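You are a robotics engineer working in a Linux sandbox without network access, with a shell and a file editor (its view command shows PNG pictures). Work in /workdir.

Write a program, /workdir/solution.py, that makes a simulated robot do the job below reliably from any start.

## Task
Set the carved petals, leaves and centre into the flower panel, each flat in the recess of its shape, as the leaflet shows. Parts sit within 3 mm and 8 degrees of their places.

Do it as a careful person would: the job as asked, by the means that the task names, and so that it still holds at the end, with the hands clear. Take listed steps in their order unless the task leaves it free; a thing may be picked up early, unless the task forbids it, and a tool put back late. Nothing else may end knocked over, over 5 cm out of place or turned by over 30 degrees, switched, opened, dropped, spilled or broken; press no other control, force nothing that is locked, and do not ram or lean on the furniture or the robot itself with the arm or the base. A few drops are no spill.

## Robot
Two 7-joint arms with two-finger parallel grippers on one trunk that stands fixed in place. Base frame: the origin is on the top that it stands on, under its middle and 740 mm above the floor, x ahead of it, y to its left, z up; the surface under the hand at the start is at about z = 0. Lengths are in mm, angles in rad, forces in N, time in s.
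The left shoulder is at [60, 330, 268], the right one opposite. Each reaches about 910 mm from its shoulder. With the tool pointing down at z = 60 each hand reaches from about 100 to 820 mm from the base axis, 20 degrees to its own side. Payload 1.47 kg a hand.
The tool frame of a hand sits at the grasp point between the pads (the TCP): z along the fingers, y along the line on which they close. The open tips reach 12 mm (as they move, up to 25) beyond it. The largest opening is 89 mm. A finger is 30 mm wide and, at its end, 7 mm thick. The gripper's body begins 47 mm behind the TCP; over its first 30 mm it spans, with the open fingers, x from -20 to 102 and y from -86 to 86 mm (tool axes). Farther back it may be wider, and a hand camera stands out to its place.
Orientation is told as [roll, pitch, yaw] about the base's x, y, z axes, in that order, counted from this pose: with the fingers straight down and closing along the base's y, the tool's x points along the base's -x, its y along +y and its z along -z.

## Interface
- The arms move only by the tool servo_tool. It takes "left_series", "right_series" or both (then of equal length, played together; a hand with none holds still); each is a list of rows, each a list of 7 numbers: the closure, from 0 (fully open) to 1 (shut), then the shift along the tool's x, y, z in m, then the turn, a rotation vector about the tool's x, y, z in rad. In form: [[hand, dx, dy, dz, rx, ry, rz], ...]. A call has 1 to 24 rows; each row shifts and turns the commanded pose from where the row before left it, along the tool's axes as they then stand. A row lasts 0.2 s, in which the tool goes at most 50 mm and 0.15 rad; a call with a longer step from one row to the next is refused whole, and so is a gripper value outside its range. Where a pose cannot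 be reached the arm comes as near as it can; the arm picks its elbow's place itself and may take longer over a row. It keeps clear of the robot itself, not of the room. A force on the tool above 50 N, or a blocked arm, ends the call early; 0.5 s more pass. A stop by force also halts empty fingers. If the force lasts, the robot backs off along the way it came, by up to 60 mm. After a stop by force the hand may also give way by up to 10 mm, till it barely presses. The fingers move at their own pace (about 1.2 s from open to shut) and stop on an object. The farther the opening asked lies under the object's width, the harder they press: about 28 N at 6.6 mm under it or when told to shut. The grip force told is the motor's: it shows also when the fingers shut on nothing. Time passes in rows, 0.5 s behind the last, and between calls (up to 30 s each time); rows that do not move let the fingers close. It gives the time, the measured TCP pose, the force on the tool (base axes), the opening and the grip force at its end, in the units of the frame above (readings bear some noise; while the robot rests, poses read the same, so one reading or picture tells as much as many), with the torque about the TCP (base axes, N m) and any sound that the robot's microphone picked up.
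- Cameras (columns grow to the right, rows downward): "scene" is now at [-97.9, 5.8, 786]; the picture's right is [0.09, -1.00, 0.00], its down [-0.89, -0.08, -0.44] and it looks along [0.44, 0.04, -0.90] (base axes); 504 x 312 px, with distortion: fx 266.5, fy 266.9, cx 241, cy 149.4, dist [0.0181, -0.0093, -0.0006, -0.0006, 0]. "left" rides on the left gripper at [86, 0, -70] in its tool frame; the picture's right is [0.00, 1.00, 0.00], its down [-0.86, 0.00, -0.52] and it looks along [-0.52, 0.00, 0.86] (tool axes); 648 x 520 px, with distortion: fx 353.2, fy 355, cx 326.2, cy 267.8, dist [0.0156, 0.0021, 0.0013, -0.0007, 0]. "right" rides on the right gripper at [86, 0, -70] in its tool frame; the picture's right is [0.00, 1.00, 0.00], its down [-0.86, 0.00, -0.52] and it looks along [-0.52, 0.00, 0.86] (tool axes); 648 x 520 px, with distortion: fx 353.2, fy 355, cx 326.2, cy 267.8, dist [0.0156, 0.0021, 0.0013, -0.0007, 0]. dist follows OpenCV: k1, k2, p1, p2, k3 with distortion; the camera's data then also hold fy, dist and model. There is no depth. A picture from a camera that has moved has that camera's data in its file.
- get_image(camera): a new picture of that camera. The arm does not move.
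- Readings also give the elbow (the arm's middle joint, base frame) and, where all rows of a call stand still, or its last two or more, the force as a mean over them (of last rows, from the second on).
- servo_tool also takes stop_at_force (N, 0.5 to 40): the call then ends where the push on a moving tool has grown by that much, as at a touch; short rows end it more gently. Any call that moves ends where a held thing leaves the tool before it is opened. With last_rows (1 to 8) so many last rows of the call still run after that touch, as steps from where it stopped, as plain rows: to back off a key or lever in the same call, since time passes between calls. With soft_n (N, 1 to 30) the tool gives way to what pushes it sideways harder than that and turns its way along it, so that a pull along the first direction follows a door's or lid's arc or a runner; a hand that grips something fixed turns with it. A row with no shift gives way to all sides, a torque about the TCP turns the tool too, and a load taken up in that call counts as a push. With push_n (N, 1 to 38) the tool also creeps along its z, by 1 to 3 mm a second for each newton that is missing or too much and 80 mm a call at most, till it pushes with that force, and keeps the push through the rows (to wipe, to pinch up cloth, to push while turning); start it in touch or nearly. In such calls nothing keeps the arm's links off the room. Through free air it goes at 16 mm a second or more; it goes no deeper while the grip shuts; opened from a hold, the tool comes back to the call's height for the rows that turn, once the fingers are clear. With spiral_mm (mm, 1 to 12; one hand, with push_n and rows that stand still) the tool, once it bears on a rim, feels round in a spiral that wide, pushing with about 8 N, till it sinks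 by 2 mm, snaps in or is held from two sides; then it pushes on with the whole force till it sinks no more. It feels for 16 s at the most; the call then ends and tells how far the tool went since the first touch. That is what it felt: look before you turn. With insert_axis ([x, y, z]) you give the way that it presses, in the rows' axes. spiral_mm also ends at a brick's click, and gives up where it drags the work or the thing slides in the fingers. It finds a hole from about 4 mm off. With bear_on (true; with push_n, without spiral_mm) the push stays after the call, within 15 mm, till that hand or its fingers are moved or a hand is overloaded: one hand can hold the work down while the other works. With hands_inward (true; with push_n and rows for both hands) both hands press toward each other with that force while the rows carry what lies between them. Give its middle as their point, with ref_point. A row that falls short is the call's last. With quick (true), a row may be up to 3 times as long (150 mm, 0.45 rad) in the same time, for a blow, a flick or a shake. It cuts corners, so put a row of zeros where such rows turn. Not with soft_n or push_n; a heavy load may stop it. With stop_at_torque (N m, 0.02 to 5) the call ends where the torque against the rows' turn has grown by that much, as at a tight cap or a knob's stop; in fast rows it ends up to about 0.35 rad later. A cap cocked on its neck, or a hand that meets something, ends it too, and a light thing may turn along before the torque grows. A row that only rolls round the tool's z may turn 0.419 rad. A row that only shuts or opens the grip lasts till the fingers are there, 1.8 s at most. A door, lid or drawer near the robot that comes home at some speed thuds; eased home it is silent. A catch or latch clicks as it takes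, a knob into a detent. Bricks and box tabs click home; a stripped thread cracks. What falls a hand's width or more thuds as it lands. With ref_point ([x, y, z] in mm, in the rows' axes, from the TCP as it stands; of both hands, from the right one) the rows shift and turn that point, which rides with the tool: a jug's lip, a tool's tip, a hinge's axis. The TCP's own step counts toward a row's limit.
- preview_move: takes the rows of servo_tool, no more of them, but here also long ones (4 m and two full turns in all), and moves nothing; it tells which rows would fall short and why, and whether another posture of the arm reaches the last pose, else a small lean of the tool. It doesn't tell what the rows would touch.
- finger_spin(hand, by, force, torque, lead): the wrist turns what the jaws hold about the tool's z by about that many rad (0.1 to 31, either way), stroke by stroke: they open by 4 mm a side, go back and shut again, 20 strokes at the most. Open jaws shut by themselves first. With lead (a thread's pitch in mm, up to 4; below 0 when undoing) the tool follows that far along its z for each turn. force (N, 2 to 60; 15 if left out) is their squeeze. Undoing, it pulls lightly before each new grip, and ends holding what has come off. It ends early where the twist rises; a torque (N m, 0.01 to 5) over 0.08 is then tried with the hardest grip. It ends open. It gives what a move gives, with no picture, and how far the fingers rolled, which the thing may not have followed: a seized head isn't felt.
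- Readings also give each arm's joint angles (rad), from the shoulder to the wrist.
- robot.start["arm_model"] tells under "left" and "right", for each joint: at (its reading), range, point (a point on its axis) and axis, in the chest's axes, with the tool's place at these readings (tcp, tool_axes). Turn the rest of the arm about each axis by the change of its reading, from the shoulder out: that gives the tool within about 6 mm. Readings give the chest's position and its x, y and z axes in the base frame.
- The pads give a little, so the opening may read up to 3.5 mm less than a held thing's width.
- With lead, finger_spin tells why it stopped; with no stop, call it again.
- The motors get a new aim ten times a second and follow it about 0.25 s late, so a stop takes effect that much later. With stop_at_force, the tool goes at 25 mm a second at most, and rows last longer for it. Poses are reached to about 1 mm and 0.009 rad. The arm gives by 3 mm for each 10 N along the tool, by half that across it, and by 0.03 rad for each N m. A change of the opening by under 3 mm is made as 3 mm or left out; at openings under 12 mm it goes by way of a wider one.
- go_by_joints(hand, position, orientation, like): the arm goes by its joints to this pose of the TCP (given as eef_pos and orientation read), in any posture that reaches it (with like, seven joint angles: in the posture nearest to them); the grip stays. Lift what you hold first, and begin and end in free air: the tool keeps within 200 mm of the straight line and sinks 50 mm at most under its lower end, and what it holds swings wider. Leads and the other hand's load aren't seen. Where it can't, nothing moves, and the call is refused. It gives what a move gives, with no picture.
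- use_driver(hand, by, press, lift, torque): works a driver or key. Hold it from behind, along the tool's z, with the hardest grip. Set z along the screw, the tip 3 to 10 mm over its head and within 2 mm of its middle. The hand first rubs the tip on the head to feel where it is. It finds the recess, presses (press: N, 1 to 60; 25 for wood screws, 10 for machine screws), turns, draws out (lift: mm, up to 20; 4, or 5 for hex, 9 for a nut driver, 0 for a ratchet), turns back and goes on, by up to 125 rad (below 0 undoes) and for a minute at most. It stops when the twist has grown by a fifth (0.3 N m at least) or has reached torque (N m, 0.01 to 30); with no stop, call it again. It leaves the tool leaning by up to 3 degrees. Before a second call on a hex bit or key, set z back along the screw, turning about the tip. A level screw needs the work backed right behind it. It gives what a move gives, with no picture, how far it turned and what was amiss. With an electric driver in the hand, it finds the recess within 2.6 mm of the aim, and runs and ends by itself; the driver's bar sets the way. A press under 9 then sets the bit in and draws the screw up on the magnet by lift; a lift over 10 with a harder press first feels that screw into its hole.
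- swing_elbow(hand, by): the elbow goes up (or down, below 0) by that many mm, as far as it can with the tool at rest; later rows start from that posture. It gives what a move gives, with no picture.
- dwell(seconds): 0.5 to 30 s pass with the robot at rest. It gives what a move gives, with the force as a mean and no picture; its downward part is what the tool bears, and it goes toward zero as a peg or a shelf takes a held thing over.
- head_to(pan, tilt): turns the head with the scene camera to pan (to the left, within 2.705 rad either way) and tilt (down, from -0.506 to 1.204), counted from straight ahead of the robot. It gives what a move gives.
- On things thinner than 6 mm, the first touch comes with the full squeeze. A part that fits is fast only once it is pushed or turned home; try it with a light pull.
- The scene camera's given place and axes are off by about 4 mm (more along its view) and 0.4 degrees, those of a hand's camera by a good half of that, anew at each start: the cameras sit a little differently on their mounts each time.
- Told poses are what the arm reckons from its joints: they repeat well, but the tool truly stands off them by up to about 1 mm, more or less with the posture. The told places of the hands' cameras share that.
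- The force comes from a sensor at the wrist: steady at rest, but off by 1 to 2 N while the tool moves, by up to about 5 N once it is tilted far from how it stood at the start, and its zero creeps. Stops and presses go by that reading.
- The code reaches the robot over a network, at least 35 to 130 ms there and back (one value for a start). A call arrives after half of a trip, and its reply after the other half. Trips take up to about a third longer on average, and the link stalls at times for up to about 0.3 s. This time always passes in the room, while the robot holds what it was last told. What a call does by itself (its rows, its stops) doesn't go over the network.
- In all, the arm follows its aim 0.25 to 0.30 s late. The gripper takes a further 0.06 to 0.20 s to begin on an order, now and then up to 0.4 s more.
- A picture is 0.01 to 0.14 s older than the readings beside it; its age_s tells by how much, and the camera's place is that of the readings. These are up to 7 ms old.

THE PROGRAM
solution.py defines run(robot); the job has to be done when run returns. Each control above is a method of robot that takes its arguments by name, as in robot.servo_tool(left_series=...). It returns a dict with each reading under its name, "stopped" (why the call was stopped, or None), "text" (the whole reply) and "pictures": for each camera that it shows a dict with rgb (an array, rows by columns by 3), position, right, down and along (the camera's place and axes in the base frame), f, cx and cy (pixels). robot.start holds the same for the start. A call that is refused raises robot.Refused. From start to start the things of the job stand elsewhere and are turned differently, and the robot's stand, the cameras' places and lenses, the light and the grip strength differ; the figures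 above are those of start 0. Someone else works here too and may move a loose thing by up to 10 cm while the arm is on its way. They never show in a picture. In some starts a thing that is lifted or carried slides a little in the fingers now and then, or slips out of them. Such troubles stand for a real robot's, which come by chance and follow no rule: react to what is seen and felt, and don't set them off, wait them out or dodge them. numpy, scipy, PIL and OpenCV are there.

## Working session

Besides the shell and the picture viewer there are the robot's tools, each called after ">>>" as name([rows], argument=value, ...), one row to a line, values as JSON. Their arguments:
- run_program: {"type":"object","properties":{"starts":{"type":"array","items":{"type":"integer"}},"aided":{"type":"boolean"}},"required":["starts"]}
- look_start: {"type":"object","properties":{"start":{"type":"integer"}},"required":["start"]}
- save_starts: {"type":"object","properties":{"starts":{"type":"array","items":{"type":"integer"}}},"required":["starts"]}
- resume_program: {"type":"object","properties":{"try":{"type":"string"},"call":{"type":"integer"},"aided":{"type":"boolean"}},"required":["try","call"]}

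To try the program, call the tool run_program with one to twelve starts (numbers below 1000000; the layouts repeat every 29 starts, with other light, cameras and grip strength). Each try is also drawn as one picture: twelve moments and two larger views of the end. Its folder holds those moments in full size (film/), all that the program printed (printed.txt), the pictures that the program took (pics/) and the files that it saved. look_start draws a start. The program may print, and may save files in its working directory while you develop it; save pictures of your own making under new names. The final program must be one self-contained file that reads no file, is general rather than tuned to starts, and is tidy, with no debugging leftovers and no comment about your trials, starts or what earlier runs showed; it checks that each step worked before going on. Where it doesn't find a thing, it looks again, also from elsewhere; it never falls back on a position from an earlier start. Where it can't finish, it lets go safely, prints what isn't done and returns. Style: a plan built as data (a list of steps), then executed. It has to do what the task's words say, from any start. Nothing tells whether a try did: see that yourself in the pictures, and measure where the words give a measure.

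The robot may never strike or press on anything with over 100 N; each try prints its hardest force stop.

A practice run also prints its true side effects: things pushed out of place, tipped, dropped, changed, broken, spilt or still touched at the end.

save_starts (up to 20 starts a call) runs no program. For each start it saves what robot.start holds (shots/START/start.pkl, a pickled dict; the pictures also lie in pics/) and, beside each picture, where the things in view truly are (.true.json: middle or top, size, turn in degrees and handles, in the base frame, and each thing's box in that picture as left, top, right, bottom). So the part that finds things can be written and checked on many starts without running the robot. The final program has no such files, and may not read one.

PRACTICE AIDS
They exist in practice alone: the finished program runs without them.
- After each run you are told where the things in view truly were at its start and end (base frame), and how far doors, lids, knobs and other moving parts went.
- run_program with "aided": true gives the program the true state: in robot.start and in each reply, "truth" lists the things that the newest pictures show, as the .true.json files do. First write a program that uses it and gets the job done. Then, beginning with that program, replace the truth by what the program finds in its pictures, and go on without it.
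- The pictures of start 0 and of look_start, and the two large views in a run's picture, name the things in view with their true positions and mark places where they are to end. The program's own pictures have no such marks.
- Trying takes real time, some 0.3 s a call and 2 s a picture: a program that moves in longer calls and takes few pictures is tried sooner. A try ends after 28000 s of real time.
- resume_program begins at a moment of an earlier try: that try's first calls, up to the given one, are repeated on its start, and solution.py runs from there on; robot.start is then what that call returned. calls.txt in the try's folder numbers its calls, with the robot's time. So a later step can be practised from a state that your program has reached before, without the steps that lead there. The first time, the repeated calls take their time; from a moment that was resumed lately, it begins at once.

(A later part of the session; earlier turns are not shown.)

```bash
cd /workdir && wc -l src/*.py && cat src/a_base.py src/b_vision.py
```

```text
  200 src/a_base.py
  257 src/b_vision.py
   77 src/c_panel.py
   91 src/d_room.py
  209 src/e_arm.py
  283 src/f_plan.py
  327 src/g_job.py
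 1444 total
"""Sets the carved petals, leaves and centre into the flower panel, in the leaflet's order.

Lengths are in mm, angles in rad. A pose is a 4 x 4 matrix. A part's own frame lies in the middle
of its foot, with x along its length (outward, once it is set) and z up.
"""
from collections import namedtuple
from dataclasses import dataclass
from functools import cached_property
from itertools import chain, islice, product

import cv2
import numpy as np
from scipy import ndimage
from scipy.spatial.transform import Rotation

UP = np.array([0.0, 0.0, 1.0])


class Trouble(Exception):
    """A step did not work out."""


class Dropped(Trouble):
    """The held part has left the fingers."""


# ---------------------------------------------------------------- poses

def turn(axis, angle):
    """Poses turned about x (0), y (1) or z (2); the angle may be an array."""
    angle = np.asarray(angle, float)
    pose = np.tile(np.eye(4), angle.shape + (1, 1))
    i, j = (axis + 1) % 3, (axis + 2) % 3
    pose[..., i, i] = pose[..., j, j] = np.cos(angle)
    pose[..., j, i], pose[..., i, j] = np.sin(angle), -np.sin(angle)
    return pose


def shift(x=0.0, y=0.0, z=0.0):
    """Shifted poses; the lengths may be arrays."""
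    offset = np.stack(np.broadcast_arrays(x, y, z), -1)
    pose = np.tile(np.eye(4), offset.shape[:-1] + (1, 1))
    pose[..., :3, 3] = offset
    return pose


def upright(x, y, z, yaw):
    return shift(x, y, z) @ turn(2, yaw)


def nudged(pose, step):
    """The pose shifted by step[:3] and turned about its own origin by step[3:], in outer axes."""
    new = pose.copy()
    new[:3, :3] = Rotation.from_rotvec(step[3:]).as_matrix() @ pose[:3, :3]
    new[:3, 3] += step[:3]
    return new


def difference(start, end):
    """The step that nudges start into end."""
    rotation = Rotation.from_matrix(end[:3, :3] @ start[:3, :3].T)
    return np.r_[end[:3, 3] - start[:3, 3], rotation.as_rotvec()]


def apply(pose, points):
    return points @ np.swapaxes(pose[..., :3, :3], -1, -2) + pose[..., None, :3, 3]


def yaw_of(pose):
    return np.arctan2(pose[..., 1, 0], pose[..., 0, 0])


def tilt_of(pose):
    return np.arccos(np.clip(pose[..., 2, 2], -1, 1))


def wrap(angle):
    return (angle + np.pi) % (2 * np.pi) - np.pi


def unit(vectors):
    return vectors / np.maximum(np.linalg.norm(vectors, axis=-1, keepdims=True), 1e-9)


def gap(one, other):
    """The distance between two poses, seen from above."""
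    return np.linalg.norm(one[..., :2, 3] - other[..., :2, 3], axis=-1)


def box(xs, ys, zs):
    return np.array([(x, y, z) for x in xs for y in ys for z in zs], float)


def at_height(outline, z):
    return np.c_[outline, np.full(len(outline), z)]


def outward(outline):
    """The outward normals of an outline that runs counterclockwise."""
    along = np.roll(outline, -1, 0) - np.roll(outline, 1, 0)
    return unit(np.c_[along[:, 1], -along[:, 0]])


# ---------------------------------------------------------------- the parts and the panel

def mirrored(half):
    return np.r_[half, (half * [1, -1])[-2:0:-1]]


def petal_outline(length, width, blunt=0.6, sharp=0.975):
    s = np.linspace(1, 0, 25)
    s = (1 - np.cos(np.pi * s)) / 4 + s * s / 2
    widest = blunt / (blunt + sharp)
    half = (s / widest) ** blunt * ((1 - s) / (1 - widest)) ** sharp * width / 2
    return mirrored(np.c_[(s - 0.5) * length, half])


def drop_outline(length, width, tip_radius):
    radius = width / 2
    corner = np.arccos((tip_radius - radius) / (length - radius - tip_radius))
    a, b = np.linspace(0, corner, 11), np.linspace(corner, np.pi, 5)
    blunt = np.c_[length / 2 + radius * (np.cos(a) - 1), radius * np.sin(a)]
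    tip = np.c_[tip_radius * (np.cos(b) + 1) - length / 2, tip_radius * np.sin(b)]
    return mirrored(np.r_[blunt, np.linspace(blunt[-1], tip[0], 5)[1:-1], tip])


def disc_outline(diameter):
    a = np.arange(32) * np.pi / 16
    return np.c_[np.cos(a), np.sin(a)] * diameter / 2


@dataclass(frozen=True, eq=False)
class Shape:
    """A kind of part: a straight prism with a rounded shoulder."""
    name: str
    outline: np.ndarray
    shoulder: float
    height: float
    crown: float
    colour: tuple

    @cached_property
    def points(self):
        """The corners of its hull."""
        size = np.ptp(self.outline, axis=0)
        rings = [(0.3, 0.0), (0.0, 0.6), (0.0, self.shoulder),
                 (0.3 * self.crown, 0.3 * self.shoulder + 0.7 * self.height), (self.crown, self.height)]
        return np.concatenate([at_height(self.outline * (1 - 2 * inset / size), z) for inset, z in rings])

    @property
    def middle(self):
        return np.array([[0.0, 0.0, self.height / 2]])


# Colours are log(red / green), log(blue / green).
ROUND = Shape("round petal", drop_outline(26.5, 23.1, 5.4), 16.5, 20.6, 3.5, (0.60, -0.61))
LONG = Shape("long petal", petal_outline(56.7, 32.2), 12.9, 16.2, 6.0, (0.24, -0.36))
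SHORT = Shape("short petal", petal_outline(42.6, 32.2), 12.9, 16.2, 5.6, (0.35, -0.92))
LEAF = Shape("leaf", petal_outline(68.8, 36.2), 12.7, 16.2, 5.8, (-0.10, -0.63))
CENTRE = Shape("centre", disc_outline(33.3), 27.5, 31.2, 5.5, (0.35, -0.21))
SHAPES = (ROUND, LONG, SHORT, LEAF, CENTRE)
MAT, TABLE, PALE, PANEL_WOOD = (0.34, 0.11), (-0.02, -0.28), (0.06, -0.07), (0.67, -0.52)

PANEL_HALF = np.array([96.0, 186.0])
PANEL_TOP, RECESS_FLOOR, RECESS_PLAY = 18.0, 12.2, 0.3
CLAMPS = [box((x - 11.5, x + 11.5), (y - 14.5, y + 14.5), (0, 28)) for x in (-54, 54) for y in (-191, 191)]

Recess = namedtuple("Recess", "shape pose")


def ring_of(shape, count, first, pose):
    return [Recess(shape, turn(2, first + 2 * np.pi * k / count) @ pose) for k in range(count)]


# The places of the parts in the panel's frame, whose y runs along the panel's length.
RECESSES = (ring_of(ROUND, 8, np.pi / 8, shift(33.4, 0, RECESS_FLOOR))
            + ring_of(LONG, 4, np.pi / 4, shift(71.5, 0, RECESS_FLOOR))
            + ring_of(SHORT, 4, 0, shift(64.4, 0, RECESS_FLOOR))
            + ring_of(LEAF, 2, 0, upright(-11.9, 134.3, RECESS_FLOOR, 1.988))
            + ring_of(CENTRE, 1, 0, shift(0, 0, RECESS_FLOOR)))


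# ---------------------------------------------------------------- the gripper

FULL_OPENING = 88.8
FINGER_HALF_WIDTH = 15.0


def fingertip(opening):
    """How far the fingertips reach beyond the TCP."""
    return np.interp(opening, [0, 18, 26.7, 36, 44.8, 62, 88.8], [24.6, 25.6, 25.4, 24.6, 23.7, 20.5, 12.3])


def finger_hulls(opening):
    """Convex pieces that hold both fingers and their links, in the tool's frame."""
    tip, pad, wide = fingertip(opening), opening / 2, (-FINGER_HALF_WIDTH, FINGER_HALF_WIDTH)
    one = [box(wide, (pad, pad + 7), (tip, tip - 18)),
           box(wide, (pad, pad + 13), (tip - 18, tip - 42)),
           np.r_[box((-13, 13), (pad + 3, pad + 23), (tip - 40,)), box((-16, 16), (10, 56), (-52,))]]
    return one + [piece * [1, -1, 1] for piece in one]


# ---------------------------------------------------------------- pictures

def rigid(axes, origin):
    """The pose whose x, y and z axes come nearest to the given ones."""
    left, _, right = np.linalg.svd(np.array(axes, float).T)
    pose = shift(*origin)
    pose[:3, :3] = left @ right
    return pose


def camera_pose(picture):
    return rigid([picture["right"], picture["down"], picture["along"]], picture["position"])


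class Camera:
    """A hand camera: where it sits on the tool, and its colour cast."""

    def __init__(self, mount):
        self.told_mount = self.mount = mount
        self.cast = np.zeros(2)


class View:
    """One picture of a hand camera."""

    def __init__(self, picture, camera, opening):
        self.camera, self.opening = camera, opening
        self.tool = camera_pose(picture) @ np.linalg.inv(camera.told_mount)
        self.lens = np.array([[picture["f"], 0, picture["cx"]],
                              [0, picture.get("fy", picture["f"]), picture["cy"]], [0, 0, 1]])
        self.distortion = np.array(picture.get("dist", np.zeros(5)), float)
        # The camera sharpens brightness and blurs colour; give both the same softness.
        ycc = cv2.cvtColor(np.asarray(picture["rgb"], np.float32), cv2.COLOR_RGB2YCrCb)
        ycc[..., 0] = cv2.GaussianBlur(ycc[..., 0], (0, 0), 1.2)
        ycc[..., 1:] = cv2.GaussianBlur(ycc[..., 1:], (0, 0), 0.6)
        self.rgb = np.maximum(cv2.cvtColor(ycc, cv2.COLOR_YCrCb2RGB), 0) + 3
        self.size = self.rgb.shape[:2]

    @property
    def pose(self):
        return self.tool @ self.camera.mount

    @property
    def eye(self):
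        return self.pose[:3, 3]

    def project(self, points):
        pose = self.pose
        local = (points - pose[:3, 3]) @ pose[:3, :3]
        depth = np.maximum(local[..., 2], 1e-3)
        x, y = np.clip(local[..., 0] / depth, -4, 4), np.clip(local[..., 1] / depth, -4, 4)
        k1, k2, p1, p2, k3 = self.distortion
        r2 = np.minimum(x * x + y * y, 4)
        radial = 1 + r2 * (k1 + r2 * (k2 + r2 * k3))
        bent = np.stack([x * radial + 2 * p1 * x * y + p2 * (r2 + 2 * x * x),
                         y * radial + 2 * p2 * x * y + p1 * (r2 + 2 * y * y)], -1)
        return bent * np.diag(self.lens)[:2] + self.lens[:2, 2]

    def locate(self, pixel, z):
        """The point at height z that a pixel shows."""
        x, y = cv2.undistortPoints(np.reshape(pixel, (1, 1, 2)).astype(float), self.lens, self.distortion)[0, 0]
        ray = self.pose[:3, :3] @ [x, y, 1]
        return self.eye + ray * (z - self.eye[2]) / min(ray[2], -1e-3)

    def covered(self, hulls, margin=0):
        """The pixels that convex bodies cover, widened by a margin."""
        mask = np.zeros(self.size, np.uint8)
        for points in hulls:
            corners = cv2.convexHull(np.round(self.project(points) * 16).astype(np.int32))
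            cv2.fillConvexPoly(mask, corners, 1, shift=4)
        return grown(mask, margin)

    def fingers(self, margin):
        return self.covered([apply(self.tool, piece) for piece in finger_hulls(self.opening)], margin)

    def pick(self, image, pixels, outside):
        """The image's values at the nearest pixels."""
        column, row = np.moveaxis(np.round(pixels).astype(int), -1, 0)
        inside = (column >= 0) & (column < self.size[1]) & (row >= 0) & (row < self.size[0])
        return np.where(inside, image[row * inside, column * inside], outside)

    def colour(self, rgb):
        logs = np.log(rgb)
        return logs[..., ::2] - logs[..., 1:2] - self.camera.cast.astype(np.float32)

    def unlike(self, *colours):
        """For each of the colours, how far every pixel is from it."""
        own = self.colour(self.rgb)
        return np.array([np.hypot(own[..., 0] - u, own[..., 1] - v) for u, v in colours])


def grown(mask, pixels):
    """A mask widened (or, below 0, narrowed) by so many pixels."""
    disc = cv2.getStructuringElement(cv2.MORPH_ELLIPSE, (2 * abs(pixels) + 1,) * 2)
    return (cv2.dilate if pixels > 0 else cv2.erode)(mask.astype(np.uint8), disc) > 0


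def blobs(mask, least):
    """The connected regions of a mask that have at least so many pixels."""
    count, labels, stats, _ = cv2.connectedComponentsWithStats(mask.astype(np.uint8), connectivity=4)
    return [labels == i for i in range(1, count) if stats[i, cv2.CC_STAT_AREA] >= least]


def measure_cast(views):
    """Sets a camera's colour cast from how it shows the mat and the table."""
    camera = views[0].camera
    for _ in range(3):
        colours = np.concatenate([view.colour(view.rgb[::4, ::4][view.rgb[::4, ::4].max(-1) < 245])
                                  for view in views])
        errors = [colours - known for known in (MAT, TABLE)]
        errors = [error[np.linalg.norm(error, axis=1) < 0.17] for error in errors]
        errors = [np.median(error, axis=0) for error in errors if len(error) > 500]
        if errors:
            camera.cast = camera.cast + np.mean(errors, axis=0)


def edge_offsets(view, pixels, normals, reach):
    """Finds the border between two colours along each normal, within so many pixels.

    Gives the offsets, how clear each border is, and the colours on its inner side. Each pixel is
    split into shares of both colours, so that shading does not shift the border.
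    """
    steps = np.arange(-reach - 2.5, reach + 2.6, 0.5)
    at = (pixels[:, None] + normals[:, None] * steps[:, None]).astype(np.float32)
    profile = cv2.remap(view.rgb, at[..., 0], at[..., 1], cv2.INTER_LINEAR, borderMode=cv2.BORDER_REPLICATE)
    profile = profile.astype(float)
    sides = np.stack([profile[:, :3].mean(1), profile[:, -3:].mean(1)], 1)
    tie = 0.01 * np.linalg.norm(sides, axis=2).prod(1)[:, None, None]
    gram = sides @ sides.transpose(0, 2, 1) + tie + np.eye(2)
    shares = np.linalg.solve(gram, sides @ profile.transpose(0, 2, 1) + tie)
    outer = np.clip(shares[:, 1] / np.maximum(shares.sum(1), 0.2), -0.2, 1.2)
    slope = outer[:, 4:] - outer[:, :-4]
    peak, best = slope.max(1), slope.argmax(1)
    weight = np.maximum(slope - 0.5 * peak[:, None], 0) * (abs(np.arange(slope.shape[1]) - best[:, None]) < 6)
    offsets = weight @ steps[2:-2] / np.maximum(weight.sum(1), 1e-9)
    contrast = np.log(sides[:, 0] / sides[:, 1])
    contrast = np.linalg.norm(contrast - 0.8 * contrast.mean(1, keepdims=True), axis=1)
    clear = np.clip(contrast / 0.15, 0, 1) * (peak > 0.3) * (abs(offsets) < reach + 0.5)
    return offsets, clear, view.colour(sides[:, 0])


def settle(misses, weights, start, leeway, tolerance):
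    """Robust least squares: misses far over the tolerance count little; the unknowns stay about 0 by their leeway."""
    x = start
    for _ in range(3):
        miss = misses(x)
        slopes = np.stack([misses(x + 1e-5 * axis) - miss for axis in np.eye(len(x))]) / 1e-5
        pull = slopes * weights / (1 + (miss / tolerance) ** 2)
        x = x - np.linalg.solve(pull @ slopes.T + np.diag(leeway ** -2.0), pull @ miss + x / leeway ** 2)
    return x


# ---------------------------------------------------------------- finding the parts

Fit = namedtuple("Fit", "pose agreement seen")
LYING = np.array([15, 15, 0.7, 0.003, 0.003, 0.6])


def silhouette(view, shape, pose, count=100):
    """Evenly spread points of a part (in its own frame) on its outline in a view, and the normals there."""
    points = shape.points
    pixels = view.project(apply(pose, points))
    order = cv2.convexHull(pixels.astype(np.float32), returnPoints=False).ravel()
    order = np.r_[order, order[0]]
    run = np.r_[0, np.cumsum(np.linalg.norm(np.diff(pixels[order], axis=0), axis=1))]
    spread = np.arange(count) * run[-1] / count
    rim = np.stack([np.interp(spread, run, column) for column in points[order].T], 1)
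    return rim, outward(view.project(apply(pose, rim)))


def fit_part(views, shape, guess, leeway, reaches=(5, 3, 2, 2), hidden=None):
    """Fits a part's outline to its edges in the views.

    The leeway tells how far the pose may lie from the guess (x, y, z and the turns about them).
    The result's agreement is the share of the outline in sight that lies on an edge of the part.
    """
    hidden = hidden or [view.fingers(4) for view in views]
    step, agreement, seen = np.zeros(6), 0.0, 0.0
    for reach in reaches:
        edges, in_sight = [], 0
        for view, mask in zip(views, hidden):
            rim, normals = silhouette(view, shape, nudged(guess, step))
            pixels = view.project(apply(nudged(guess, step), rim))
            offsets, clear, colours = edge_offsets(view, pixels, normals, reach)
            free = ~view.pick(mask, pixels, True) & ~view.pick(mask, pixels + 3 * normals, True)
            weights = free * clear * (np.linalg.norm(colours - shape.colour, axis=1) < 0.4)
            edges.append((view, rim, normals, pixels + normals * offsets[:, None], weights))
            in_sight += free.sum()

        def misses(x):
            pose = nudged(guess, x)
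            return np.concatenate([((view.project(apply(pose, rim)) - found) * normals).sum(1)
                                   for view, rim, normals, found, _ in edges])

        weights = np.concatenate([edge[-1] for edge in edges])
        step = settle(misses, weights, step, leeway, 0.3 * reach)
        agreement = ((abs(misses(step)) < 0.9) & (weights > 0.2)).sum() / max(in_sight, 1)
        seen = in_sight / len(weights)
    return Fit(nudged(guess, step), agreement, seen)


def overlap(view, shape, pose, blob, hidden):
    """Intersection over union of a part's outline with a blob."""
    body = view.covered([apply(pose, shape.points)]) & ~hidden
    return (body & blob).sum() / max((body | blob).sum(), 1)


def part_masks(view):
    """For each kind of part, the pixels that may show it."""
    unlike = view.unlike(*[shape.colour for shape in SHAPES], MAT, TABLE, PALE)
    parts, backdrop = unlike[:len(SHAPES)], unlike[len(SHAPES):].min(0)
    nearest = parts.min(0)
    return {shape: grown(grown((own < backdrop) & (own < nearest + 0.1) & (own < 0.45), -2), 2)
            for shape, own in zip(SHAPES, parts)}


def standard_form(pixels):
    """The convex hull of pixels, centred and scaled to an area of 1000, with its former middle and area."""
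    hull = cv2.convexHull(pixels.astype(np.float32))
    moments = cv2.moments(hull)
    area = max(moments["m00"], 1e-6)
    middle = np.array([moments["m10"], moments["m01"]]) / area
    return ((hull - middle) * np.sqrt(1000 / area)).astype(np.float32), middle, area


def match_blob(view, shape, blob, z):
    """Upright poses in which a part would look like a blob, the likeliest first."""
    form, middle, area = standard_form(cv2.findNonZero(grown(blob, 1).astype(np.uint8)))
    x, y, _ = view.locate(middle, z + shape.height / 2)
    scores, poses = [], []
    for yaw in np.arange(1 if shape is CENTRE else 24) * np.pi / 12:
        own_form, own_middle, own_area = standard_form(view.project(apply(upright(x, y, z, yaw), shape.points)))
        scores.append(cv2.intersectConvexConvex(form, own_form)[0] * (0.55 < area / own_area < 1.7))
        poses.append(upright(*view.locate(2 * middle - own_middle, z + shape.height / 2)[:2], z, yaw))
    scores = np.array(scores)
    peaks = np.flatnonzero((scores >= np.roll(scores, 1)) & (scores >= np.roll(scores, -1)) & (scores > 780))
    return [poses[i] for i in peaks[np.argsort(-scores[peaks])][:3]]


Sighting = namedtuple("Sighting", "shape pose score view")


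def sight_parts(view, hidden, z=0.0, shapes=SHAPES):
    """The parts that a view shows standing on a surface at height z."""
    sightings, masks = [], part_masks(view)
    for shape in shapes:
        for blob in blobs(masks[shape] & ~hidden, 120):
            fits = [fit_part([view], shape, pose, LYING, hidden=[hidden]) for pose in match_blob(view, shape, blob, z)]
            scores = [fit.agreement * overlap(view, shape, fit.pose, grown(blob, 1), hidden) * (fit.seen > 0.5)
                      for fit in fits]
            if max(scores, default=0) > 0.5:
                pose = fits[np.argmax(scores)].pose
                pose = upright(*pose[:2, 3], z, 0.0 if shape is CENTRE else yaw_of(pose))
                sightings.append(Sighting(shape, pose, max(scores), view))
    return sightings
```

```bash
cd /workdir && cat src/c_panel.py src/d_room.py src/e_arm.py
```

```text
# ---------------------------------------------------------------- finding the panel

def panel_hulls(panel):
    slab = box((-PANEL_HALF[0], PANEL_HALF[0]), (-PANEL_HALF[1], PANEL_HALF[1]), (0, PANEL_TOP))
    return [apply(panel, piece) for piece in [slab] + CLAMPS]


def locate_panel(views):
    """The panel's rough pose, from the patch of its colour and size in a top view; None if there is none."""
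    cell = 3.0
    grid = np.stack(np.meshgrid(np.arange(0, 800, cell), np.arange(-800, 800, cell), [PANEL_TOP], indexing="ij"), -1)
    grid = grid[:, :, 0]
    votes = np.zeros(grid.shape[:2])
    for view in views:
        unlike = view.unlike(PANEL_WOOD, MAT, TABLE, PALE)
        wooden = np.where(unlike[0] < np.minimum(unlike[1:].min(0), 0.3), 1.0, -1.0)
        votes += view.pick(wooden * ~view.fingers(12), view.project(grid), 0)
    solid = grown(grown(ndimage.binary_fill_holes(votes > 0), -8), 8)
    best, least = None, 30.0
    for blob in blobs(solid, 3000):
        corners = cv2.boxPoints(cv2.minAreaRect(grid[blob][:, :2].astype(np.float32)))
        short, long = sorted([corners[1] - corners[0], corners[2] - corners[1]], key=np.linalg.norm)
        misfit = abs(np.linalg.norm([short, long], axis=1) - 2 * PANEL_HALF).max()
        if misfit < least:
            best, least = upright(*corners.mean(0), 0, np.arctan(-long[0] / long[1])), misfit
    return best


def recess_edges(view, panel, recesses, hidden, reach):
    """Where a view shows the borders of the recesses' pale floors.

    Gives points in the panel's frame, the normals there, the pixels found and their weights.
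    """
    rims = np.concatenate([apply(recess.pose, at_height(recess.shape.outline, 0)) for recess in recesses])
    normals = np.concatenate([at_height(outward(recess.shape.outline), 0) @ recess.pose[:3, :3].T
                              for recess in recesses])
    rims += RECESS_PLAY * normals
    wall_in_sight = ((apply(panel, rims) - view.eye) * (normals @ panel[:3, :3].T)).sum(1) > 0
    rims[:, 2] = np.where(wall_in_sight, RECESS_FLOOR, PANEL_TOP)
    pixels = view.project(apply(panel, rims))
    along = unit(view.project(apply(panel, rims + 0.1 * np.cross(UP, normals))) - pixels)
    normals = np.c_[-along[:, 1], along[:, 0]]
    offsets, clear, colours = edge_offsets(view, pixels, normals, reach)
    paler = colours[:, 0] < PANEL_WOOD[0] - 0.1
    return rims, normals, pixels + normals * offsets[:, None], clear * paler * ~view.pick(hidden, pixels, True)


def fit_panel(views, guess):
    """Fits the panel's pose and the cameras' mounts to the empty recesses.

    Gives the pose and the share of the borders in sight that agree with it.
    """
    cameras = list(dict.fromkeys(view.camera for view in views))
    hidden = [view.fingers(12) for view in views]
    leeway = np.r_[10, 10, 0.05, np.tile([4, 4, 4, 0.008, 0.008, 0.008], len(cameras)), np.full(3 * len(views), 0.1)]

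    def placed(x):
        for camera, step in zip(cameras, x[3:3 + 6 * len(cameras)].reshape(-1, 6)):
            camera.mount = nudged(camera.told_mount, step)
        return nudged(guess, [x[0], x[1], 0, 0, 0, x[2]])

    def misses(x):
        panel, sways = placed(x), x[-3 * len(views):].reshape(-1, 3)
        return np.concatenate([((view.project(apply(panel, rims) + sway) - found) * normals).sum(1)
                               for view, sway, (rims, normals, found, _) in zip(views, sways, edges)])

    x = np.zeros(len(leeway))
    for reach in (8, 6, 4, 3, 2, 2):
        panel, sways = placed(x), x[-3 * len(views):].reshape(-1, 3)
        edges = [recess_edges(view, shift(*sway) @ panel, RECESSES, mask, reach)
                 for view, sway, mask in zip(views, sways, hidden)]
        weights = np.concatenate([edge[-1] for edge in edges])
        x = settle(misses, 0.1 * weights, x, leeway, 0.3 * reach)
    agreement = np.mean(abs(misses(x))[weights > 0.2] < 0.7) if (weights > 0.2).sum() > 300 else 0.0
    return placed(x), agreement


# ---------------------------------------------------------------- what stands in the way

# Convex bodies are kept as their extents along these directions.
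FACETS = np.r_[at_height(disc_outline(2), 0), unit(at_height(disc_outline(2)[::2], 1)), [UP, -UP]]


class Solid:
    """A convex body, given by points in its own frame."""

    def __init__(self, pose, points):
        self.inverse, self.extents = np.linalg.inv(pose), (points @ FACETS.T).max(0)
        hull = apply(pose, points)
        self.low, self.high = hull.min(0), hull.max(0)

    def lower(self, spare, points, radii):
        """Lowers the room that spheres have to spare to what this body leaves them, if that is little."""
        near = np.arange(len(points))
        for axis in (1, 0, 2):
            values, margins = points[near, axis], radii[near] + 15
            near = near[(values > self.low[axis] - margins) & (values < self.high[axis] + margins)]
        if len(near):
            own = (apply(self.inverse, points[near]) @ FACETS.T - self.extents).max(-1)
            spare[near] = np.minimum(spare[near], own - radii[near])


# The robot's upright parts, as (x, y, radius, height).
MAST = (0.0, 0.0, 50.0, 900.0)


def base_posts(shoulder):
    x, y, z = shoulder
    return [(x, y, 64.0, 14.0), (x, y, 50.0, 150.0), (x, y, 55.0, z + 40)]


def ground_pixels(view, known):
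    """The pixels that show the bare mat or table, or one of the known low things."""
    mat, table, pale, *wood = view.unlike(MAT, TABLE, PALE, *[shape.colour for shape in SHAPES])
    bare = (np.minimum(mat, table) < np.minimum(pale, np.min(wood, 0))) & ((mat < 0.25) | (table < 0.2))
    ground = cv2.blur((bare | view.covered(known, 3)).astype(np.float32), (5, 5)) > 0.45
    ground = ~np.any([np.zeros_like(ground)] + blobs(grown(grown(~ground, -4), 4), 300), 0)
    return np.any([np.zeros_like(ground)] + blobs(ground, 2500), 0)


class Room:
    """The space that unknown things may fill: whatever no camera has looked through."""

    CORNER, CELL, COUNT = np.array([-120.0, -900.0, 4.0]), np.array([5.0, 5.0, 8.0]), (192, 361, 35)

    def __init__(self, views, known, posts):
        post_hulls = [np.r_[at_height(disc_outline(2 * radius + 16) + [x, y], 0),
                            at_height(disc_outline(2 * radius + 16) + [x, y], min(height, 300))]
                      for x, y, radius, height in posts]
        shown = []
        for view in views:
            facing = [hull for hull in post_hulls if ((hull - view.eye) @ view.pose[:3, 2]).min() > 10]
            blind = view.fingers(12) | view.covered(facing)
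            shown.append(np.where(blind, 0, np.where(ground_pixels(view, known), 1, 2)).astype(np.uint8))
        floor = np.moveaxis(np.indices(self.COUNT[:2]), 0, -1).reshape(-1, 2) * self.CELL[:2] + self.CORNER[:2]
        self.filled = np.zeros(self.COUNT, bool)
        below = np.zeros(self.COUNT[:2], bool)
        for level in range(self.COUNT[2]):
            points = at_height(floor, self.CORNER[2] + level * self.CELL[2])
            sights = np.array([view.pick(image, view.project(points), 0) for view, image in zip(views, shown)])
            free, covered = ((sights == code).any(0).reshape(below.shape) for code in (1, 2))
            filled = grown(grown(~free & (covered | below), -1), 1)
            if level == 0:
                # Things overhang only where their footprint has a notch, as a folded card does.
                footprint = grown(grown(filled, 20), -20) | filled
            below = filled & footprint & (grown(below, 1) | (level == 0))
            self.filled[..., level] = below
        self.distance = ndimage.distance_transform_edt(
            np.pad(~self.filled, ((0, 0), (0, 0), (0, 14)), constant_values=True), self.CELL).astype(np.float32)

    def spare(self, points, radii, posts, solids):
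        """How far spheres stay from the table, the robot's trunk, the unknown things and the given solids."""
        radii = np.broadcast_to(radii, points.shape[:-1])
        cells = np.moveaxis((points - self.CORNER) / self.CELL, -1, 0)
        distances = ndimage.map_coordinates(self.distance, cells, order=1, mode="nearest") - 4
        distances = np.minimum(distances, points[..., 2])
        for x, y, radius, height in posts:
            beside = np.sqrt((points[..., 0] - x) ** 2 + (points[..., 1] - y) ** 2) - radius
            distances = np.minimum(distances, np.maximum(beside, points[..., 2] - height))
        spare = distances - radii
        low = points[..., 2] - radii < max(solid.high[2] for solid in solids) + 15
        points, radii, least = points[low], radii[low], spare[low]
        for solid in solids:
            solid.lower(least, points, radii)
        spare[low] = least
        return spare


# ---------------------------------------------------------------- the arms

DOWN = np.diag([-1.0, 1.0, -1.0, 1.0])
UPPER_ARM, FOREARM, FOREARM_BEND = 297.7, 351.2, 0.2225
WRIST_BACK, WRIST_ASIDE = 247.0, 76.0
REACH = (140.0, 625.0)
EASY_TWIST, MOST_TWIST = 2.4, 2.85
PARKED_JOINTS = [-0.6, -0.15, 0.0, 1.8, 0.0, 1.5, 0.0]


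def hand_spheres():
    """Spheres round the gripper, the camera and the wrist, in the tool's frame.

    Gives their places, how these shift with the pads and with the fingertips, and radii that include a margin.
    """
    pieces = [(box(np.linspace(-15, 15, 7), (0, 7), (0, -4, -10, -17)), 1, 1, 1.0),
              (box((-15, 0, 15), (0, 13), (-21,)), 1, 1, 1.5),
              (box((-15, 0, 15), (0, 13), (-30, -42)), 1, 1, 2.5),
              (box((-18, 18), (24,), (-44,)), 1, 1, 5.0),
              (box((-20, 20), (42,), (-52, -80)), 1, 0, 6.0),
              (box((60, 102), (0, 45), (-52, -85)), 0, 0, 6.0),
              (box((0,), (18,), (-95,)), 0, 0, 46.0),
              (box((0,), (0,), (-135, -175, -215, -250)), 0, 0, 54.0)]
    spheres = [(point * [1, side, 1], [0, side * pad, 0], [0, 0, tip], radius)
               for points, pad, tip, radius in pieces for point in points for side in (1, -1)]
    return [np.array(column) for column in zip(*spheres)]


HAND, WITH_PAD, WITH_TIP, HAND_RADII = hand_spheres()


def split_turn(pose):
    """The tool's yaw, and its lean from straight down as a rotation vector in the yawed frame."""
    rotation = Rotation.from_matrix((pose @ DOWN)[:3, :3])
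    yaw = 2 * np.arctan2(*rotation.as_quat()[2:])
    return yaw, (Rotation.from_rotvec(-yaw * UP) * rotation).as_rotvec()


def line(start, end, pace=10.0):
    """Poses along the straight way from start to end, both included."""
    step = difference(start, end)
    count = int(np.ceil(max(np.linalg.norm(step[:3]), 200 * np.linalg.norm(step[3:])) / pace)) + 1
    return np.array([nudged(start, step * share) for share in np.linspace(0, 1, max(count, 2))])


def paced(path, stride):
    """The poses that successive rows reach along a path, starting and ending gently."""
    steps = np.array([difference(a, b) for a, b in zip(path, path[1:])])
    rows = np.maximum(np.linalg.norm(steps[:, :3], axis=1) / stride, np.linalg.norm(steps[:, 3:], axis=1) / 0.135)
    run = np.r_[0, np.cumsum(rows + 1e-9)]
    shares = np.ones(int(np.ceil(run[-1] + 1)) if run[-1] > 0.5 else 1)
    shares[[0, -1]] = 0.5
    marks = np.interp(np.cumsum(shares) / shares.sum() * run[-1], run, np.arange(len(run)))
    index = np.minimum(marks.astype(int), len(steps) - 1)
    return [nudged(path[i], steps[i] * (mark - i)) for i, mark in zip(index, marks)]


class Arm:
    """One arm: its readings, what it can reach, and its moves."""

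    def __init__(self, robot, side):
        self.robot, self.side = robot, side
        self.model = robot.start["arm_model"][side]
        self.shoulder = np.add(self.model["point"][1], robot.start["chest position"])
        self.take(robot.start)
        self.asked = self.opening
        picture = robot.start["pictures"].get(side) or robot.get_image(camera=side)["pictures"][side]
        self.camera = Camera(np.linalg.inv(self.pose) @ camera_pose(picture))

    def take(self, reading):
        self.reading, self.opening = reading, reading[self.side + "_gripper_width"]
        self.joints = reading[self.side + "_joint angles"]
        pose = shift(*reading[self.side + "_eef_pos"])
        pose[:3, :3] = Rotation.from_euler("xyz", reading[self.side + "_orientation"]).as_matrix()
        self.pose = pose @ DOWN

    @property
    def twist(self):
        """The last joint's angle about the tool's z."""
        return self.joints[6] * np.sign(np.dot(self.model["axis"][6], self.model["tool_axes"][2]))

    @property
    def askew(self):
        """Whether the arm has wandered from the posture that its moves are planned for."""
        elbow = self.posture(self.pose[None])[3][0]
        return abs(self.joints[2]) > 1.2 or np.linalg.norm(elbow - self.reading[self.side + "_elbow"]) > 45

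    def yaw_for(self, point, twist):
        """About the yaw at which the last joint stands at that angle, with the tool at a point."""
        return np.arctan2(*(point - self.shoulder)[1::-1]) + np.pi - twist

    def posture(self, poses):
        """With the elbow up: whether the poses are in easy reach, the last joint's angle, the wrist and the elbow."""
        along = poses[:, :3, 2]
        head = poses[:, :3, 3] - WRIST_BACK * along - self.shoulder
        aside = unit(head * [1, 1, 0])
        for _ in range(8):
            wrist = head - WRIST_ASIDE * aside
            span, ahead = np.linalg.norm(wrist, axis=1), unit(wrist * [1, 1, 0])
            corner = np.arccos(np.clip((span ** 2 + FOREARM ** 2 - UPPER_ARM ** 2) / (2 * span * FOREARM), -1, 1))
            slope = (np.arcsin(wrist[:, 2] / span) - corner)[:, None]
            forearm = ahead * np.cos(slope - FOREARM_BEND) + UP * np.sin(slope - FOREARM_BEND)
            bend = (forearm * along).sum(1)
            aside = unit(forearm - bend[:, None] * along)
        elbow = wrist - FOREARM * (ahead * np.cos(slope) + UP * np.sin(slope))
        twist = np.arctan2((np.cross(aside, poses[:, :3, 0]) * along).sum(1), (aside * poses[:, :3, 0]).sum(1))
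        easy = ((span > REACH[0]) & (span < REACH[1]) & (abs(bend) < 0.95) & ((aside * ahead).sum(1) > -0.2)
                & (ahead[:, 0] > -0.75) & (np.hypot(wrist[:, 0], wrist[:, 1]) > 90)
                & (np.linalg.norm(head - WRIST_ASIDE * aside - wrist, axis=1) < 3))
        return easy, twist, wrist + self.shoulder, elbow + self.shoulder

    def sweep(self, start, end, bulge=0.0, haste=0.0, erect=False):
        """Poses from start to end that turn the tool the way round that the last joint allows.

        The way bulges to its left by so many mm. With haste (from -1 to 1) the tool turns late or
        early. If erect, it points straight down on the middle of the way.
        """
        (yaw0, lean0), (yaw1, lean1) = split_turn(start), split_turn(end)
        twists = self.posture(np.array([start, end]))[1]
        rough0, rough1 = self.yaw_for(start[:3, 3], twists[0]), self.yaw_for(end[:3, 3], twists[1])
        yawing = rough1 + wrap(yaw1 - rough1) - rough0 - wrap(yaw0 - rough0)
        leaning = np.linalg.norm([lean0, lean1]) * 2.5 if erect else np.linalg.norm(lean1 - lean0)
        way = end[:3, 3] - start[:3, 3]
        size = max(np.linalg.norm(way) + abs(bulge), 150 * abs(yawing), 200 * leaning)
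        shares = np.linspace(0, 1, int(size * (1 + abs(haste) / 2) / 12) + 2)[:, None]
        hump = 4 * shares * (1 - shares)
        places = start[:3, 3] + shares * way + hump * bulge * unit(np.cross(UP, way))
        turned = shares + haste * hump / 4
        leans = (lean0 + turned * (lean1 - lean0)) * (1 - erect * hump)
        poses = upright(*places.T, yaw0 + yawing * turned[:, 0])
        poses[:, :3, :3] = poses[:, :3, :3] @ Rotation.from_rotvec(leans).as_matrix()
        return poses @ DOWN

    def rows(self, poses):
        closure = float(np.clip(1 - self.asked / FULL_OPENING, 0, 1))
        steps = [difference(np.eye(4), np.linalg.inv(a) @ b) for a, b in zip([self.pose, *poses], poses)]
        return [[closure, *map(float, step[:3] / 1000), *map(float, step[3:])] for step in steps]

    def would_reach(self, legs):
        """Asks the robot whether the arm can follow these legs from where it is."""
        spare_rows = (24 - len(legs)) / sum(len(leg) for leg in legs)
        poses = [leg[round(i)] for leg in legs
                 for i in np.linspace(0, len(leg) - 1, 2 + int(spare_rows * len(leg)))[1:]]
        try:
            return "fall short" not in self.robot.preview_move(**{self.side + "_series": self.rows(poses)})["text"]
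        except self.robot.Refused:
            return False

    def play(self, poses, **options):
        """Moves through the poses, one row each; gives the reason if the move was stopped."""
        while len(poses):
            poses = [*line(self.pose, poses[0], 25)[1:], *poses[1:]]
            batch, poses = poses[:24], poses[24:]
            try:
                self.take(self.robot.servo_tool(**{self.side + "_series": self.rows(batch)}, **options))
            except self.robot.Refused as refusal:
                raise Trouble(f"a move of the {self.side} hand was refused: {refusal}") from refusal
            stopped = self.reading["stopped"]
            if stopped and "left the tool" in stopped:
                raise Dropped(f"a part slipped out of the {self.side} hand")
            if "out of reach" in self.reading["text"]:
                raise Trouble(f"a pose was out of the {self.side} hand's reach")
            if stopped:
                return stopped
        return None

    def follow(self, legs, stride=45.0):
        """Moves freely along the legs and makes sure that the tool arrives."""
        stopped = self.play([pose for leg in legs for pose in paced(leg, stride)])
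        if stopped:
            raise Trouble(f"the {self.side} hand {stopped}")
        miss = difference(legs[-1][-1], self.pose)
        if np.linalg.norm(miss[:3]) > 12 or np.linalg.norm(miss[3:]) > 0.08:
            raise Trouble(f"the {self.side} hand did not arrive")

    def go(self, pose, stride=25.0):
        self.follow([line(self.pose, pose)], stride)

    def lift(self, height):
        self.go(shift(z=height) @ self.pose)

    def feel(self, start, end, force):
        """Moves slowly from start to end, or till the tool meets that force; tells whether it was stopped."""
        return bool(self.play(line(start, end, 4.0), stop_at_force=force))

    def push_down(self, force, **options):
        self.play([self.pose] * 2, push_n=force, insert_axis=[float(c) for c in -self.pose[2, :3]], **options)

    def set_opening(self, opening):
        self.asked = opening
        self.play([self.pose])

    def straighten(self):
        """Brings the parked arm into the posture that its moves are planned for."""
        try:
            self.take(self.robot.go_by_joints(hand=self.side, position=self.reading[self.side + "_eef_pos"],
                                              orientation=self.reading[self.side + "_orientation"], like=PARKED_JOINTS))
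        except self.robot.Refused:
            self.take(self.robot.swing_elbow(hand=self.side, by=100))

    def look(self):
        return View(self.robot.get_image(camera=self.side)["pictures"][self.side], self.camera, self.opening)

    def looking(self, eye, yaw, slant=0.0):
        """The tool pose that puts the camera at a point, looking down, or slanted back over the fingers."""
        level = upright(*eye, yaw) @ turn(1, -slant) @ rigid([[0, 1, 0], [1, 0, 0], -UP], (0, 0, 0))
        return level @ np.linalg.inv(self.camera.mount)
```

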